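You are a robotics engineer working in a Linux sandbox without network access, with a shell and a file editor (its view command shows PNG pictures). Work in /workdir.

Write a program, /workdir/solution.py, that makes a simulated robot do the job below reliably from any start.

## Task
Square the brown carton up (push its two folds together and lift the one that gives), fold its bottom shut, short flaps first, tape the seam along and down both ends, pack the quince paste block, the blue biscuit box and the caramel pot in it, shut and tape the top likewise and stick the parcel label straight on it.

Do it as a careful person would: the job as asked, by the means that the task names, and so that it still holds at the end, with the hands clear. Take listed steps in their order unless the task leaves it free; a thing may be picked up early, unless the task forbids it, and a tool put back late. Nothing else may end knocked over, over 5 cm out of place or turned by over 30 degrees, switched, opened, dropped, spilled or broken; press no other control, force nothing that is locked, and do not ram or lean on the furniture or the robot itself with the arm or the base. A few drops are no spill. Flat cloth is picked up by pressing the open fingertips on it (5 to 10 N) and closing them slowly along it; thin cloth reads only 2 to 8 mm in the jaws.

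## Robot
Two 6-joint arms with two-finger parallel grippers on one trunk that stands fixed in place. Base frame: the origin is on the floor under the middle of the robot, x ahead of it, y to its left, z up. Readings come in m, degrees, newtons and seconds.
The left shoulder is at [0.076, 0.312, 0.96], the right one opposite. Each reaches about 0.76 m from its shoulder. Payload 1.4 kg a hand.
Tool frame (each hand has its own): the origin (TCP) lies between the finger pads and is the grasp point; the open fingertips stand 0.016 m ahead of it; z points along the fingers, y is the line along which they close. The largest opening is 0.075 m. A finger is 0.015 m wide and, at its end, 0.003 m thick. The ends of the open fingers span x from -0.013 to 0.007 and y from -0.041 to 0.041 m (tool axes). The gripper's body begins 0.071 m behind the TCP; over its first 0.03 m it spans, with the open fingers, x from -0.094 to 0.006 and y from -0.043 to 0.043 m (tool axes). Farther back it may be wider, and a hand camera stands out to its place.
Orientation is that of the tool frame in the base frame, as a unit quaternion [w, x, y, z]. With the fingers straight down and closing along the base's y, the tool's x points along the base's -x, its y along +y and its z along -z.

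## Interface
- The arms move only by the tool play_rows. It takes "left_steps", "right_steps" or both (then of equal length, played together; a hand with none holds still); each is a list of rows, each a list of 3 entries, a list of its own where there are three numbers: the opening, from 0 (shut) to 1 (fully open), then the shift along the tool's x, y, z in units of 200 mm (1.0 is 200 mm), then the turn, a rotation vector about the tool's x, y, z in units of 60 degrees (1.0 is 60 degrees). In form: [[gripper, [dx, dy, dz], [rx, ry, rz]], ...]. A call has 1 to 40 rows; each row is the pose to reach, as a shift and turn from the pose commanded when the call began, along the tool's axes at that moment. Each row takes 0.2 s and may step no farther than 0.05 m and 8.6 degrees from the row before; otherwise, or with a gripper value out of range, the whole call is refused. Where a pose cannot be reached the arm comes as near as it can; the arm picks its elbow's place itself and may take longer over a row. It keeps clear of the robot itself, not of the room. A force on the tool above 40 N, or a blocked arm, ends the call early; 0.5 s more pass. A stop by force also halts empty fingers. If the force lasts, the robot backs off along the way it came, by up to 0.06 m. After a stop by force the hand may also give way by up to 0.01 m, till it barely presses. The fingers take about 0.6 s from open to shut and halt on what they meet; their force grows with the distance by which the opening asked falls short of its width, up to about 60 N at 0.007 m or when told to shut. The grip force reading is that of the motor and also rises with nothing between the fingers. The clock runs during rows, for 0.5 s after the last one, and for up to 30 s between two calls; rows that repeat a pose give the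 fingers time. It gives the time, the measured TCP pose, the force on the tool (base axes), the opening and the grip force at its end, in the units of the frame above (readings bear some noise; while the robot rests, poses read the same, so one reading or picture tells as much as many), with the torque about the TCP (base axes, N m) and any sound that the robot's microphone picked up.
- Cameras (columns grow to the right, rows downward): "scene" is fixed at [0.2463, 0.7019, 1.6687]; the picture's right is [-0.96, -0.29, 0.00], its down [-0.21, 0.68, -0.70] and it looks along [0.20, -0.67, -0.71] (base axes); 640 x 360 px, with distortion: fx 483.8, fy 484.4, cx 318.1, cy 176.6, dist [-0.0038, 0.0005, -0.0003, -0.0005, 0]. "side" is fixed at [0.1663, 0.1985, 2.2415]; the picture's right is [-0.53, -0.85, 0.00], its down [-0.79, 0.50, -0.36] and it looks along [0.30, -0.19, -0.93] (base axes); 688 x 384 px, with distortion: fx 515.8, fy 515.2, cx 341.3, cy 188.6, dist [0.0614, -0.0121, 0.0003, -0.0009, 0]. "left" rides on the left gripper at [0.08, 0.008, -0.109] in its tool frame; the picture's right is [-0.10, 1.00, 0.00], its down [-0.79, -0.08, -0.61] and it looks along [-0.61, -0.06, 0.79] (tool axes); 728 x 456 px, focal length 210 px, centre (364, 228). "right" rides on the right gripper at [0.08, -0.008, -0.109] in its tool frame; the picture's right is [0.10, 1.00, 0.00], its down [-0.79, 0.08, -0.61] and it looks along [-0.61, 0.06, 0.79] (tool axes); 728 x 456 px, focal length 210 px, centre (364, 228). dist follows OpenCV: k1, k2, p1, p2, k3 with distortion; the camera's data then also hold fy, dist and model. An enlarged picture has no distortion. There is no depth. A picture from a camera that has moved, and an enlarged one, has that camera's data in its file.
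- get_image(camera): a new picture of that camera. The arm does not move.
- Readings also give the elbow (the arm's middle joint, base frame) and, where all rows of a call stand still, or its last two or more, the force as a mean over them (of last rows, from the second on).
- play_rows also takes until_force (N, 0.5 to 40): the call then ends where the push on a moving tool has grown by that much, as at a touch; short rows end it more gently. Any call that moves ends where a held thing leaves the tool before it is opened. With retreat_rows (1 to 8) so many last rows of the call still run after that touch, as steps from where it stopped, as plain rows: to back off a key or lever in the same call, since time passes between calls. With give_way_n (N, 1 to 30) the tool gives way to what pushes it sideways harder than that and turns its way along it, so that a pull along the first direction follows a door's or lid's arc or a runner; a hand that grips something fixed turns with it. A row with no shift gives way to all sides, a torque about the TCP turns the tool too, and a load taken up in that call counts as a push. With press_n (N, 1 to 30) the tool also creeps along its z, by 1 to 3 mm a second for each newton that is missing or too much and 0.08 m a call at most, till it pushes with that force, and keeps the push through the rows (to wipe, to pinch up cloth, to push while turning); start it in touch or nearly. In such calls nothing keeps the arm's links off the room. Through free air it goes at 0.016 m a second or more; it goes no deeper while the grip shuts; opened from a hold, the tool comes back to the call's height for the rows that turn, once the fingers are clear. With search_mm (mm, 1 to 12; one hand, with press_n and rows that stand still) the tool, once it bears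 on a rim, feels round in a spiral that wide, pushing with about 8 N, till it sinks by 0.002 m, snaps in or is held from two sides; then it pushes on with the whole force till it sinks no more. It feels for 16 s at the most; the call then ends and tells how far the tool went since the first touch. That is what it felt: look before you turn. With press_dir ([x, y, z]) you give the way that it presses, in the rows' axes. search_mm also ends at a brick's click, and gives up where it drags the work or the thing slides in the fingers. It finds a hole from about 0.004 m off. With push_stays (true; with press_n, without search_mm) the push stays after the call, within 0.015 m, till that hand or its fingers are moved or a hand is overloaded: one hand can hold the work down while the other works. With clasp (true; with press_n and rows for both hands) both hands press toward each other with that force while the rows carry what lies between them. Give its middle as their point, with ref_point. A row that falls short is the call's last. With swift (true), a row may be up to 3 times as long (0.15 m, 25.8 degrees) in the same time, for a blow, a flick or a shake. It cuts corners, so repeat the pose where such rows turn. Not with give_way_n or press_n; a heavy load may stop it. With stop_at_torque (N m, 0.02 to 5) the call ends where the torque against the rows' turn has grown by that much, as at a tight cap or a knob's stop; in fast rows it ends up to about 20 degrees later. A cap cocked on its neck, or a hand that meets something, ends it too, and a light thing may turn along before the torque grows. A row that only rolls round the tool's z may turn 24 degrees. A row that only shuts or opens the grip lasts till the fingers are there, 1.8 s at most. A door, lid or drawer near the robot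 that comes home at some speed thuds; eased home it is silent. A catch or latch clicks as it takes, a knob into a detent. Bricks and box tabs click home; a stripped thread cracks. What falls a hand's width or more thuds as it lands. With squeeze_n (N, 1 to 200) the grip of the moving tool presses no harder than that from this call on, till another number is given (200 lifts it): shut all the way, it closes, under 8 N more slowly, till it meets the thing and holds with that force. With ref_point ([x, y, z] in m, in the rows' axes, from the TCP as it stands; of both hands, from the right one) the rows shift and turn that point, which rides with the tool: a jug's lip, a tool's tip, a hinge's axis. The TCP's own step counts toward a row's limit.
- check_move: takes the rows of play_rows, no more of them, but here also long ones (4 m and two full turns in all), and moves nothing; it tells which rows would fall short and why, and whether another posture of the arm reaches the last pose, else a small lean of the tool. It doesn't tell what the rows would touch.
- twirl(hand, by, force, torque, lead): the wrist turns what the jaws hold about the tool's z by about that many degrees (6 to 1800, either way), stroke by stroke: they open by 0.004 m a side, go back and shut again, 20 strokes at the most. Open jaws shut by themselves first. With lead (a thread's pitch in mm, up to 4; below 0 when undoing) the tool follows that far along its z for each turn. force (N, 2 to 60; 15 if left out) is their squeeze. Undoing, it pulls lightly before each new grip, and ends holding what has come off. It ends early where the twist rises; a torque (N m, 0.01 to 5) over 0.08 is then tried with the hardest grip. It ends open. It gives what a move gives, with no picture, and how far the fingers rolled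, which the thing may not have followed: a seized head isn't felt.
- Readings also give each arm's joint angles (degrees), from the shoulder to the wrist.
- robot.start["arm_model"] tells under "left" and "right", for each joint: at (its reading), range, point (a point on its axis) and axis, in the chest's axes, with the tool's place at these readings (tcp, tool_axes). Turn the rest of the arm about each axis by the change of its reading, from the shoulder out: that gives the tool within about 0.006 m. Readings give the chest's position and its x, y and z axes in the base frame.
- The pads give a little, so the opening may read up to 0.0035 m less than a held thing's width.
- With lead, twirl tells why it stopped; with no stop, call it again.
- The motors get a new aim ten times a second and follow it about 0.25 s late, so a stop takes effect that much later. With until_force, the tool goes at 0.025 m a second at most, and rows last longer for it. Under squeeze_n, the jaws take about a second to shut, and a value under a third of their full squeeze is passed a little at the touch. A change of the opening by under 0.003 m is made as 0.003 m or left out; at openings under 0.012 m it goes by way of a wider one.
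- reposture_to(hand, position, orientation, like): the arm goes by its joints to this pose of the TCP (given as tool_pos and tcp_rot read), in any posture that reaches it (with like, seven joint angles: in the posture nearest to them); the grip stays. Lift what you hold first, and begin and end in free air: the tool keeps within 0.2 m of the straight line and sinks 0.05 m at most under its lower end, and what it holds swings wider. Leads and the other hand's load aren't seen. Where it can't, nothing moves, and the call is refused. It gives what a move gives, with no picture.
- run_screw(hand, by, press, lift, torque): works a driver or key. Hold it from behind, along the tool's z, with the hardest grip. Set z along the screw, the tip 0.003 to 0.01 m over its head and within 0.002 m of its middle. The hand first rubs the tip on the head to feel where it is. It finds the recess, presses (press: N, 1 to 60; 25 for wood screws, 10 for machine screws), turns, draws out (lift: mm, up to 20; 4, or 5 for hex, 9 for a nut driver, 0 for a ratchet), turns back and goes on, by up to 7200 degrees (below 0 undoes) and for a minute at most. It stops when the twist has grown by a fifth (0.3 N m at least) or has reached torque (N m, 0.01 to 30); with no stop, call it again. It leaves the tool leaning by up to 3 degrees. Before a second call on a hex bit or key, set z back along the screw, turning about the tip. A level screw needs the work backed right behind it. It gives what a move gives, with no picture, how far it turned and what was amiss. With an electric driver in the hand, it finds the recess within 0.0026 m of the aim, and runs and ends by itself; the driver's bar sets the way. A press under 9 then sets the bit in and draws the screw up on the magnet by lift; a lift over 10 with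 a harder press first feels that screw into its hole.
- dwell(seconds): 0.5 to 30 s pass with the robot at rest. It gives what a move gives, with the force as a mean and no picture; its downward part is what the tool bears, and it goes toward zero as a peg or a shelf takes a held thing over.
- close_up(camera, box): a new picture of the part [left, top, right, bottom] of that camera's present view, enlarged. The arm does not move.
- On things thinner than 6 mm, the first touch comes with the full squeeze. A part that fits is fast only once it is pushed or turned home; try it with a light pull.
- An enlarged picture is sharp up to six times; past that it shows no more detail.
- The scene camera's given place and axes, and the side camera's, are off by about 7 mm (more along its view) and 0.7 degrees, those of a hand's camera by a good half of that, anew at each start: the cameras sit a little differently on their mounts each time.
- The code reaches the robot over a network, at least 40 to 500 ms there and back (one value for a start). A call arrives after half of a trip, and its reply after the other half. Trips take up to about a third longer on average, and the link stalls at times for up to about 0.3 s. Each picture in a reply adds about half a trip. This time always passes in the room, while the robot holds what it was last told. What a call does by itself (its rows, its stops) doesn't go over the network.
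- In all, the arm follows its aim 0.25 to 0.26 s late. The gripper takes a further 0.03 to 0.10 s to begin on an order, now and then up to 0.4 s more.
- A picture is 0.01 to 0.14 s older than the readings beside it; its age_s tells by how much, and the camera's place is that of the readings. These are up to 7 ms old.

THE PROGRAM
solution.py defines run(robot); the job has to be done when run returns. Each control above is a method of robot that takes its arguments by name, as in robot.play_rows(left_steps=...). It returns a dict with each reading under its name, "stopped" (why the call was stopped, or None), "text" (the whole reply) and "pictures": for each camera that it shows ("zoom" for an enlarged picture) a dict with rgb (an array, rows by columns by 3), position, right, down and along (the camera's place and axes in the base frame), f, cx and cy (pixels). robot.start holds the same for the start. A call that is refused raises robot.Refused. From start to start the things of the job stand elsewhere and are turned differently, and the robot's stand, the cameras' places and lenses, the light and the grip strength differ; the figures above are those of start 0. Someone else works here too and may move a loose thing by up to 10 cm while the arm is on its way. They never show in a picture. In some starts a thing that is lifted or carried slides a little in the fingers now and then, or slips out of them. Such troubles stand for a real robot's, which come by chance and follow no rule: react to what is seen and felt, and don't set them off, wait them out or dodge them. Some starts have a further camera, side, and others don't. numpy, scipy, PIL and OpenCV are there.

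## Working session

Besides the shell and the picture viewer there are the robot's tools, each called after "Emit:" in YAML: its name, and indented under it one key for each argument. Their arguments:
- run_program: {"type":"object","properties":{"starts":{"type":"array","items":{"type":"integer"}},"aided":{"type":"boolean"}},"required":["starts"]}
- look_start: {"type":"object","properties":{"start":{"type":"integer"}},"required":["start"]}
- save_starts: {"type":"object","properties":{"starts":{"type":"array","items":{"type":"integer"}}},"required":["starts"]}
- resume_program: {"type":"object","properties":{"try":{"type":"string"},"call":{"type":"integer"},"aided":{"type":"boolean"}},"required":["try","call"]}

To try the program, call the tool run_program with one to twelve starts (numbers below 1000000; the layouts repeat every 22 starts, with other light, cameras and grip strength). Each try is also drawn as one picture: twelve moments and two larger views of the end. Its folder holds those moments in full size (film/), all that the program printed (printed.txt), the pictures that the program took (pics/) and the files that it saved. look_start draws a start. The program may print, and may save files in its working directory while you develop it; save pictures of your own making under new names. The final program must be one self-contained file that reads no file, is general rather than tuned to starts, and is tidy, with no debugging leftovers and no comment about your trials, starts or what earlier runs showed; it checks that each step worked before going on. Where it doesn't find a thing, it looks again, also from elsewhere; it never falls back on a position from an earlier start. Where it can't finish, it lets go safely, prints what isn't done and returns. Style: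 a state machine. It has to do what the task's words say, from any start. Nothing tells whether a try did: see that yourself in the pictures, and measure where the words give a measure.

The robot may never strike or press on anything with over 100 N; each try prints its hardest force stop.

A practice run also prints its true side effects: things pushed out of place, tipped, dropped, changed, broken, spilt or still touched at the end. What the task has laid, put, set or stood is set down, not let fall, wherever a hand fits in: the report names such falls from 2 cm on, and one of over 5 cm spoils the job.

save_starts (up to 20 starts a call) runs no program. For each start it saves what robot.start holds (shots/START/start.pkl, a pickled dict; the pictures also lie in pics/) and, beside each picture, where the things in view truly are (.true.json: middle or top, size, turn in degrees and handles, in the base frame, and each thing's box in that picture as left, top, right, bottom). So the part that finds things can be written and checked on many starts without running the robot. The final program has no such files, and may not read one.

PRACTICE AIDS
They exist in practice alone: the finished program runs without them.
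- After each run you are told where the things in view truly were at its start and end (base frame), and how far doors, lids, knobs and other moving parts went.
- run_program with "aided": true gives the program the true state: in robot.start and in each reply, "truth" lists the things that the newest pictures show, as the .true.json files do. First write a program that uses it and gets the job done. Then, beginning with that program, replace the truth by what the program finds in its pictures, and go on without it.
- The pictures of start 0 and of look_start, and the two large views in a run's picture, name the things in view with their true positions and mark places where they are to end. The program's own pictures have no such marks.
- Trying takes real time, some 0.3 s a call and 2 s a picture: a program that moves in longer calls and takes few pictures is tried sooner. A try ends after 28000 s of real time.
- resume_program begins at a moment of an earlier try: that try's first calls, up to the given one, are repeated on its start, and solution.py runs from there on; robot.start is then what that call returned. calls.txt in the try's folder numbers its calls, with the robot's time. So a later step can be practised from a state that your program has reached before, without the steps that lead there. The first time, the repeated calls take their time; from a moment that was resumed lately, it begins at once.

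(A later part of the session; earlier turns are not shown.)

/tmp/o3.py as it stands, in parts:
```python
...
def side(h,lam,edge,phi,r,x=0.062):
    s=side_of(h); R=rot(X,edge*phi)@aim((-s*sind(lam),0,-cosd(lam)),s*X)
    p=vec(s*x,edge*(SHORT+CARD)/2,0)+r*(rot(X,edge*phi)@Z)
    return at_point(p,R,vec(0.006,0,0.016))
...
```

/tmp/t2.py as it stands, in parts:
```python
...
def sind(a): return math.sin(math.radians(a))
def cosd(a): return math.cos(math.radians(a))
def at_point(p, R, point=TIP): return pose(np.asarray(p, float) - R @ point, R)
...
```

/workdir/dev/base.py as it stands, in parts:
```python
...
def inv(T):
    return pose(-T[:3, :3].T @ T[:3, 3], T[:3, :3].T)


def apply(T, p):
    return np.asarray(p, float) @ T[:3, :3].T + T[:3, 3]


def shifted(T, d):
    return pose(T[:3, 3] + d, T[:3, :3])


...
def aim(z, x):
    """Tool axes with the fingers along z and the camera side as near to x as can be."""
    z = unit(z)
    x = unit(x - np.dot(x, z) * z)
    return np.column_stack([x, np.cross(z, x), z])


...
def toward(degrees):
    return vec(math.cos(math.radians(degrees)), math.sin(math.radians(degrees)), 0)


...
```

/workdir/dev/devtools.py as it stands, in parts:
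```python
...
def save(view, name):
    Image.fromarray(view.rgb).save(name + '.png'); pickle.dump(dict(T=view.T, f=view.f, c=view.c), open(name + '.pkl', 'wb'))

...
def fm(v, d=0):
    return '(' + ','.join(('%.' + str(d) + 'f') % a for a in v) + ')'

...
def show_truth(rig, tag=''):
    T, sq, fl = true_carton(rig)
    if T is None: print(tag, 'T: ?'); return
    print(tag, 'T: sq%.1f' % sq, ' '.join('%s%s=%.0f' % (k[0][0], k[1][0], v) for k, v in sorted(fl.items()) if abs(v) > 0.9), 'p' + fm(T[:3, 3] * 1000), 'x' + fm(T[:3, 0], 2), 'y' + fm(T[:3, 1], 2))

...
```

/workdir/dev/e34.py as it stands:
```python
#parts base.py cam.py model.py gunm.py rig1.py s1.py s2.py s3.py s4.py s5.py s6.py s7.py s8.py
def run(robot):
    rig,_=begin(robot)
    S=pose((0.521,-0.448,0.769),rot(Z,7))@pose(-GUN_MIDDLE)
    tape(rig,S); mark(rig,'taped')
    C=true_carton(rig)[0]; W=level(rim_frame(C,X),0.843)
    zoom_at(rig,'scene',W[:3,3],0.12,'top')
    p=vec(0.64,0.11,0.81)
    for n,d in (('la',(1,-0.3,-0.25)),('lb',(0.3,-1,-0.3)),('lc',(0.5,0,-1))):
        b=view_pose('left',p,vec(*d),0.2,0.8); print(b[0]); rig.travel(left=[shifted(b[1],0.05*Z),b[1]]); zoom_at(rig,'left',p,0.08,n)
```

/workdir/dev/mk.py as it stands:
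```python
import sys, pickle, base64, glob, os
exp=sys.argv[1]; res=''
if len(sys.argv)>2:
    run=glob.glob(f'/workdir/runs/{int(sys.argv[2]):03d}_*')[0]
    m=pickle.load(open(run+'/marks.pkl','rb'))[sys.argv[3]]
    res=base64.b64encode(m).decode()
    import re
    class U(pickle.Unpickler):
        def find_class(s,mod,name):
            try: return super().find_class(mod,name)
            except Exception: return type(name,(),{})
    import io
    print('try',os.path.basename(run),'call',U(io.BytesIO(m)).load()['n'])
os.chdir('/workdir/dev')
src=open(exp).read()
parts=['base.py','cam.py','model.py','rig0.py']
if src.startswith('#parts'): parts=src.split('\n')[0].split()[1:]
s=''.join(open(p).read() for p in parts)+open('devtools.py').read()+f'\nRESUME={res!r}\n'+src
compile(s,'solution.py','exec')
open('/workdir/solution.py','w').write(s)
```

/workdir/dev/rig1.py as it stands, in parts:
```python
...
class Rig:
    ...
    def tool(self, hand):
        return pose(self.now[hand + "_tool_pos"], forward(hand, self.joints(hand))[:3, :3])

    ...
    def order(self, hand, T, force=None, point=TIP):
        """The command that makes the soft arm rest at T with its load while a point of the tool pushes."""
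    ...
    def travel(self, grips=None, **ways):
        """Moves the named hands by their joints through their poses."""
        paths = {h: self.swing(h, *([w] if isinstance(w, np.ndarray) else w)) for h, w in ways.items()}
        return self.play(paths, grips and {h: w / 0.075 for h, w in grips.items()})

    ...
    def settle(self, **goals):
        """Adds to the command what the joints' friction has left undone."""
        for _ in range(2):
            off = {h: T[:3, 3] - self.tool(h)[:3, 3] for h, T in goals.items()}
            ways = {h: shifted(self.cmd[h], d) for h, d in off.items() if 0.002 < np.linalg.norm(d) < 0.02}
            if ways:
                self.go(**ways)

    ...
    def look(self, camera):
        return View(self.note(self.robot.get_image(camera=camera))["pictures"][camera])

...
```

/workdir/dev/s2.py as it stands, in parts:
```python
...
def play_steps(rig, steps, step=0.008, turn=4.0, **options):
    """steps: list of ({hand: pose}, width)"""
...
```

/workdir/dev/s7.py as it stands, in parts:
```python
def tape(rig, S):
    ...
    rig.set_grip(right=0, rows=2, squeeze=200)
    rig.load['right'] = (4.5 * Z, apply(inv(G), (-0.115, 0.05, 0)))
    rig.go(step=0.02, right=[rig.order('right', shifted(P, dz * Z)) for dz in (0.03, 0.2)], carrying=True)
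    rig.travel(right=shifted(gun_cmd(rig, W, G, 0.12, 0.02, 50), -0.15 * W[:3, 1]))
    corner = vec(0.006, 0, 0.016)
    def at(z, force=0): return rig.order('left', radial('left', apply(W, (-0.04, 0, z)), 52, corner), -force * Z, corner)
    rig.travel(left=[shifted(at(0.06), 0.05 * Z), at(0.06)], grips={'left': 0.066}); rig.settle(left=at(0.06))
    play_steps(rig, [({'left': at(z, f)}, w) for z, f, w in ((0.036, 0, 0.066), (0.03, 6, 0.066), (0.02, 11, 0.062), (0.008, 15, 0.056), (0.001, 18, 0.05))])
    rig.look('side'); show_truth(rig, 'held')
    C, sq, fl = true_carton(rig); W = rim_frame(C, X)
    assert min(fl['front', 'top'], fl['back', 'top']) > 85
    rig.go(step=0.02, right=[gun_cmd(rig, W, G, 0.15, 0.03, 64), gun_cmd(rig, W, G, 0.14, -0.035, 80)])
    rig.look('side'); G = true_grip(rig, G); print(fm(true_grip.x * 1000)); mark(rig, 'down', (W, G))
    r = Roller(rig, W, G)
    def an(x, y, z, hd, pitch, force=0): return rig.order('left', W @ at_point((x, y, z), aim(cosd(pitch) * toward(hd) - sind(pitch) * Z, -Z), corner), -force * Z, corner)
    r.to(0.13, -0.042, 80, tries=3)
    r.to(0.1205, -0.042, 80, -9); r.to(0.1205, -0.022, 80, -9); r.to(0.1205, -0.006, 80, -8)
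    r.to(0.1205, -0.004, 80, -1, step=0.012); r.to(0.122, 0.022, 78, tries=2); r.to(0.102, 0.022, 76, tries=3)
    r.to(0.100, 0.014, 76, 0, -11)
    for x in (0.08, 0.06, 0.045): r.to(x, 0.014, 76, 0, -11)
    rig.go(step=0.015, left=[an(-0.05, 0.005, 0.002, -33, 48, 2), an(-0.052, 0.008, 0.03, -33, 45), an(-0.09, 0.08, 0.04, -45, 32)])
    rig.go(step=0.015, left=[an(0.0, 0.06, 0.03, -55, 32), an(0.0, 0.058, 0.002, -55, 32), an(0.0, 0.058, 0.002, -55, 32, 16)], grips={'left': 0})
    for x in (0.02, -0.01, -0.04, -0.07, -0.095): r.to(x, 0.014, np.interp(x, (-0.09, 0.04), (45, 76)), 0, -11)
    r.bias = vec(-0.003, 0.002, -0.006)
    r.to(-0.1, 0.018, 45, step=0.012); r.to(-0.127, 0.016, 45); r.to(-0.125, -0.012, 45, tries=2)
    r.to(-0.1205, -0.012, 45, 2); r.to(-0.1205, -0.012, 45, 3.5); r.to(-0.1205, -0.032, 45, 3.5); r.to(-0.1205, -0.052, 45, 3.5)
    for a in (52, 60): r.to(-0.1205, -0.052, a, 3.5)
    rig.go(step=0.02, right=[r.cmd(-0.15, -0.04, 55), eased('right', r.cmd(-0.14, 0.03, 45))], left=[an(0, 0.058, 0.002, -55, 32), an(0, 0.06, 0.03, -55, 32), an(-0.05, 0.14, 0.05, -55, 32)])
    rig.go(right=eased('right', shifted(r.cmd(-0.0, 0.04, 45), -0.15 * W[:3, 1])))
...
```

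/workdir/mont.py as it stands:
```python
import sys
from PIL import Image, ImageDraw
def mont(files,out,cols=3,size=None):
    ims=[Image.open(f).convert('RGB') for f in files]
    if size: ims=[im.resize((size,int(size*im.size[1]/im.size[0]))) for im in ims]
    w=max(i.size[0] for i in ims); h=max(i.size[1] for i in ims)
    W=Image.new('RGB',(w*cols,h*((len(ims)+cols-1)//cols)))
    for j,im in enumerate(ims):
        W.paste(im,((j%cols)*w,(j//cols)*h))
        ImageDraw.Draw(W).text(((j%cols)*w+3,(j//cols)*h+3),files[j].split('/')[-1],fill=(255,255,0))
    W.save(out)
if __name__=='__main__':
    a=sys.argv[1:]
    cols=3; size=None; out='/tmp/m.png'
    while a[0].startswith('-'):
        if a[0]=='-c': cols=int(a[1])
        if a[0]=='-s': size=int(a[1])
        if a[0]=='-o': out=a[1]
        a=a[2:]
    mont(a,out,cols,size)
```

```bash
cd /workdir/dev && python - <<'E'
s=open('s7.py').read()
a=s.index("    def at(z, force=0)"); b=s.index("    rig.look('side'); show_truth(rig, 'held')")
s=s[:a]+'''    R = aim(cosd(50) * toward(-3) - sind(50) * Z, -Z)
    def at(z, force=0): return rig.order('left', W @ at_point((-0.055, 0, z), R, corner), -force * Z, corner)
    rig.travel(left=[shifted(at(0.06), 0.04 * Z), at(0.06)], grips={'left': 0.066}); rig.settle(left=at(0.06))
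    for part in (((0.034, 0, 0.06), (0.03, 6, 0.052)), ((0.022, 12, 0.044),), ((0.012, 15, 0.036),), ((0.002, 19, 0.03),)):
        play_steps(rig, [({'left': at(z, f)}, w) for z, f, w in part]); rig.look('side'); print(fm(1000 * apply(inv(W) @ rig.tool('left'), corner)), end=''); show_truth(rig)
'''+s[b:]
s=s.replace("an(-0.05, 0.005, 0.002, -33, 48, 2), an(-0.052, 0.008, 0.03, -33, 45), an(-0.09, 0.08, 0.04, -45, 32)","at(0.002, 2), at(0.03), an(-0.09, 0.08, 0.04, -45, 32)")
open('s7.py','w').write(s)
E
python mk.py e34.py 49 long
```

```text
try 049_start13 call 330
```

Emit:
resume_program:
  try: "049_start13"
  call: 330
  aided: true

```text
start 13: the program crashed; ended at 603 s after 18 calls; force stops 0; side effects: gal carton back top is still touched; picture: runs/051_start13/film.png
truly, at the start (base frame, m): brown carton middle [0.475, -0.08, 0.742], turned -90.0 degrees; quince paste block middle [0.361, 0.182, 0.758], turned -178.0 degrees; brown carton inside top [0.43, -0.08, 0.813], turned -90.0 degrees; blue biscuit box middle [0.61, 0.275, 0.761], turned -114.0 degrees; caramel pot middle [0.45, 0.358, 0.764], turned 125.0 degrees; parcel label middle [0.665, 0.11, 0.815], turned -90.0 degrees; brown carton front bottom flap middle [0.389, -0.08, 0.742], turned to 0.0 degrees (shut 90.0, open 0.0); brown carton left bottom flap middle [0.393, -0.045, 0.748], turned to 0.0 degrees (shut 90.0, open 0.0); brown carton back bottom flap middle [0.389, -0.22, 0.751], turned to 0.0 degrees (shut 90.0, open 0.0); brown carton right bottom flap middle [0.393, -0.255, 0.744], turned to -0.0 degrees (shut 90.0, open 0.0); brown carton left wall middle [0.475, -0.045, 0.748], turned to 2.0 degrees (shut 90.0, open 0.0); brown carton back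 wall middle [0.475, -0.22, 0.751], turned to 178.0 degrees (shut 90.0, open 0.0); brown carton right wall middle [0.475, -0.255, 0.744], turned to 2.0 degrees (shut 90.0, open 0.0); brown carton left top flap middle [0.557, -0.045, 0.748], turned to 0.0 degrees (shut 90.0, open 0.0); brown carton front top flap middle [0.561, -0.08, 0.742], turned to 0.0 degrees (shut 90.0, open 0.0); brown carton back top flap middle [0.561, -0.22, 0.751], turned to 0.0 degrees (shut 90.0, open 0.0)
truly, at the end (base frame, m): brown carton middle [0.444, -0.059, 0.798], turned -3.0 degrees; quince paste block middle [0.465, -0.134, 0.809], turned 3.0 degrees; parcel label middle [0.665, 0.11, 0.815], turned -90.0 degrees; brown carton left top flap middle [0.367, -0.131, 0.842], turned to 89.1 degrees (shut 90.0, open 0.0); brown carton back top flap middle [0.433, -0.171, 0.857], turned to 69.4 degrees (shut 90.0, open 0.0); brown carton left wall middle [0.331, -0.126, 0.795], turned to 92.4 degrees (shut 90.0, open 0.0); brown carton front top flap middle [0.443, -0.09, 0.87], turned to 51.9 degrees (shut 90.0, open 0.0); brown carton back wall middle [0.432, -0.202, 0.792], turned to 87.6 degrees (shut 90.0, open 0.0); brown carton left bottom flap middle [0.367, -0.127, 0.748], turned to 89.7 degrees (shut 90.0, open 0.0); brown carton right top flap middle [0.509, -0.134, 0.843], turned to 88.6 degrees (shut 90.0, open 0.0); brown carton right wall middle [0.545, -0.135, 0.795], turned to 92.4 degrees (shut 90.0, open 0.0); red tape gun middle [0.516, -0.462, 0.769], turned 8.0 degrees; label feeder middle [0.691, 0.11, 0.777], turned -90.0 degrees
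truly, parts that move: brown carton front bottom flap turns from 90 (shut) to 0 (open) degrees: 0 at the start, 0 to 0 on the way, 0 at the end; brown carton left bottom flap turns from 90 (shut) to 0 (open) degrees: 0 at the start, 0 to 89.7 on the way, 89.7 at the end; brown carton back bottom flap turns from 90 (shut) to 0 (open) degrees: 0 at the start, 0 to 90 on the way, 90 at the end; brown carton right bottom flap turns from 90 (shut) to 0 (open) degrees: -0 at the start, -0 to -0 on the way, -0 at the end; brown carton left wall turns from 90 (shut) to 0 (open) degrees: 2 at the start, 2 to 92.4 on the way, 92.4 at the end; brown carton back wall turns from 90 (shut) to 0 (open) degrees: 178 at the start, 87.6 to 178 on the way, 87.6 at the end; brown carton right wall turns from 90 (shut) to 0 (open) degrees: 2 at the start, 2 to 92.4 on the way, 92.4 at the end; brown carton left top flap turns from 90 (shut) to 0 (open) degrees: 0 at the start, 0 to 89.1 on the way, 89.1 at the end
   [call 336 play_rows] stopped in row 7 (right hand): the held thing left the tool; the commanded pose is now the measured one
(-63,2,14) T: sq92.4 bb=90 bt=54 ft=52 lb=90 lt=89 rt=89 p(441,-129,792) x(-0.00,0.00,1.00) y(-1.00,0.04,-0.00)
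(-66,-1,4) T: sq92.4 bt=69 ft=52 lb=90 lt=89 rt=89 p(441,-128,792) x(-0.00,-0.00,1.00) y(-1.00,0.05,-0.00)
(-66,0,5) T: sq92.4 bt=67 ft=52 lb=90 lt=89 rt=89 p(441,-128,792) x(-0.00,-0.00,1.00) y(-1.00,0.05,-0.00)
(-68,-2,4) T: sq92.4 bt=69 ft=52 lb=90 lt=89 rt=89 p(441,-131,795) x(-0.00,-0.04,1.00) y(-1.00,0.04,-0.00)
held T: sq92.4 bt=69 ft=52 lb=90 lt=89 rt=89 p(441,-131,795) x(-0.00,-0.04,1.00) y(-1.00,0.04,-0.00)
Traceback (most recent call last):
  File "solution.py", line 1010, in run
    tape(rig,S); mark(rig,'taped')
    ~~~~^^^^^^^
  File "solution.py", line 766, in tape
    assert min(fl['front', 'top'], fl['back', 'top']) > 85
           ^^^^^^^^^^^^^^^^^^^^^^^^^^^^^^^^^^^^^^^^^^^^^^^
AssertionError
```

```bash
cd /workdir && R=$(ls -d runs/* | tail -1); grep -c . $R/printed.txt; grep -o "heard.*" $R/printed.txt | tr '\n' ' '; head -8 $R/printed.txt | cut -c1-200; rm /tmp/m.png; python mont.py -c 2 -s 728 $R/top.png $R/la.png $R/lb.png $R/lc.png
```

```text
18
   [call 336 play_rows] stopped in row 7 (right hand): the held thing left the tool; the commanded pose is now the measured one
(-63,2,14) T: sq92.4 bb=90 bt=54 ft=52 lb=90 lt=89 rt=89 p(441,-129,792) x(-0.00,0.00,1.00) y(-1.00,0.04,-0.00)
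(-66,-1,4) T: sq92.4 bt=69 ft=52 lb=90 lt=89 rt=89 p(441,-128,792) x(-0.00,-0.00,1.00) y(-1.00,0.05,-0.00)
(-66,0,5) T: sq92.4 bt=67 ft=52 lb=90 lt=89 rt=89 p(441,-128,792) x(-0.00,-0.00,1.00) y(-1.00,0.05,-0.00)
(-68,-2,4) T: sq92.4 bt=69 ft=52 lb=90 lt=89 rt=89 p(441,-131,795) x(-0.00,-0.04,1.00) y(-1.00,0.04,-0.00)
held T: sq92.4 bt=69 ft=52 lb=90 lt=89 rt=89 p(441,-131,795) x(-0.00,-0.04,1.00) y(-1.00,0.04,-0.00)
Traceback (most recent call last):
  File "/workdir/mont.py", line 20, in <module>
    mont(a,out,cols,size)
    ~~~~^^^^^^^^^^^^^^^^^
  File "/workdir/mont.py", line 4, in mont
    ims=[Image.open(f).convert('RGB') for f in files]
         ~~~~~~~~~~^^^
FileNotFoundError: [Errno 2] No such file or directory: 'runs/051_start13/top.png'
```

View /tmp/m.png

```text
The path /tmp/m.png does not exist. Please provide a valid path.
```

```bash
cd /workdir && tail -12 runs/051_start13/calls.txt | cut -c1-220; ls runs/051_start13/pics | tr '\n' ' '; python - <<'E'
from PIL import Image
import glob
fs=sorted(glob.glob('/workdir/runs/051_start13/pics/*side.png'))[:2]
ims=[Image.open(f) for f in fs]
import json,numpy as np
d=json.load(open(fs[0].replace('.png','.json')))
q=np.array([0.42,-0.13,0.86])-d['position']; u=d['cx']+d['f']*(q@d['right'])/(q@d['along']); v=d['cy']+d['f']*(q@d['down'])/(q@d['along'])
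W=Image.new('RGB',(1800,600))
for i,m in enumerate(ims): W.paste(m.crop((u-75,v-75,u+75,v+75)).resize((600,600),Image.BICUBIC),(600*i,0))
W.paste(Image.open(sorted(glob.glob('/workdir/runs/051_start13/film/*'))[-1]).crop((150,50,450,350)).resize((600,600),Image.BICUBIC),(1200,0))
W.save('/tmp/m.png')
E
```

```text
337 589.5 s play_rows
338 592.0 s play_rows
339 592.9 s play_rows
340 595.4 s play_rows
341 595.5 s get_image
342 597.7 s play_rows
343 597.9 s get_image
344 600.0 s play_rows
345 600.1 s get_image
346 601.9 s play_rows
347 602.1 s get_image
348 602.4 s get_image
397_side.json 397_side.png 408_side.json 408_side.png 410_side.json 410_side.png 412_side.json 412_side.png 414_side.json 414_side.png 415_side.json 415_side.png 
```

View /tmp/m.png

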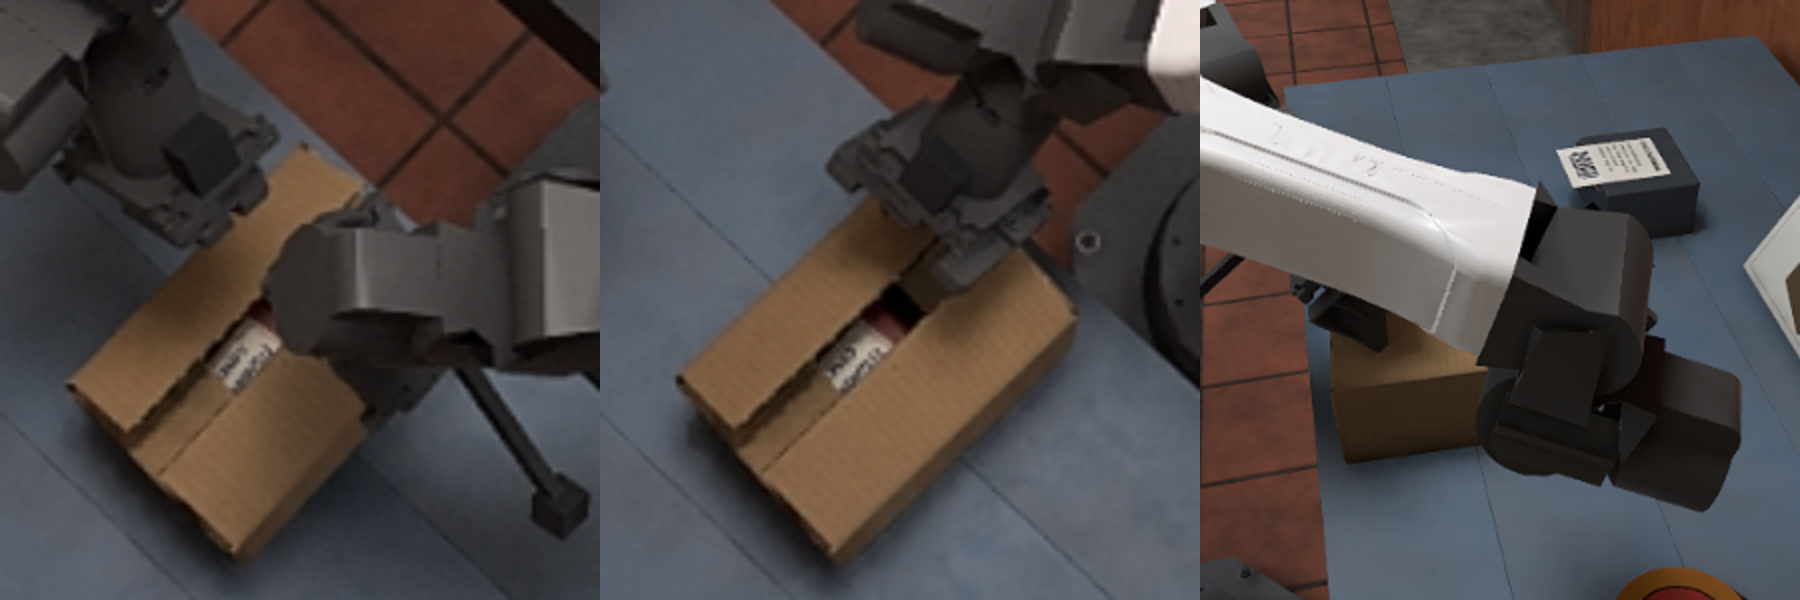

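```bash
cd /workdir; ls; ls dev
```

```text
dev
mont.py
pics
runs
shots
solution.py
start0
base.py
cam.py
clear.py
devtools.py
e1.py
e10.py
e11.py
e12.py
e13.py
e14.py
e15.py
e16.py
e17.py
e18.py
e19.py
e2.py
e20.py
e21.py
e22.py
e23.py
e24.py
e25.py
e26.py
e27.py
e28.py
e29.py
e3.py
e30.py
e31.py
e32.py
e33.py
e34.py
e4.py
e5.py
e6.py
e7.py
e8.py
e9.py
gunm.py
mk.py
model.py
off.py
opt.py
rig0.py
rig1.py
s1.py
s2.py
s3.py
s4.py
s5.py
s6.py
s7.py
s8.py
test_kin.py
```

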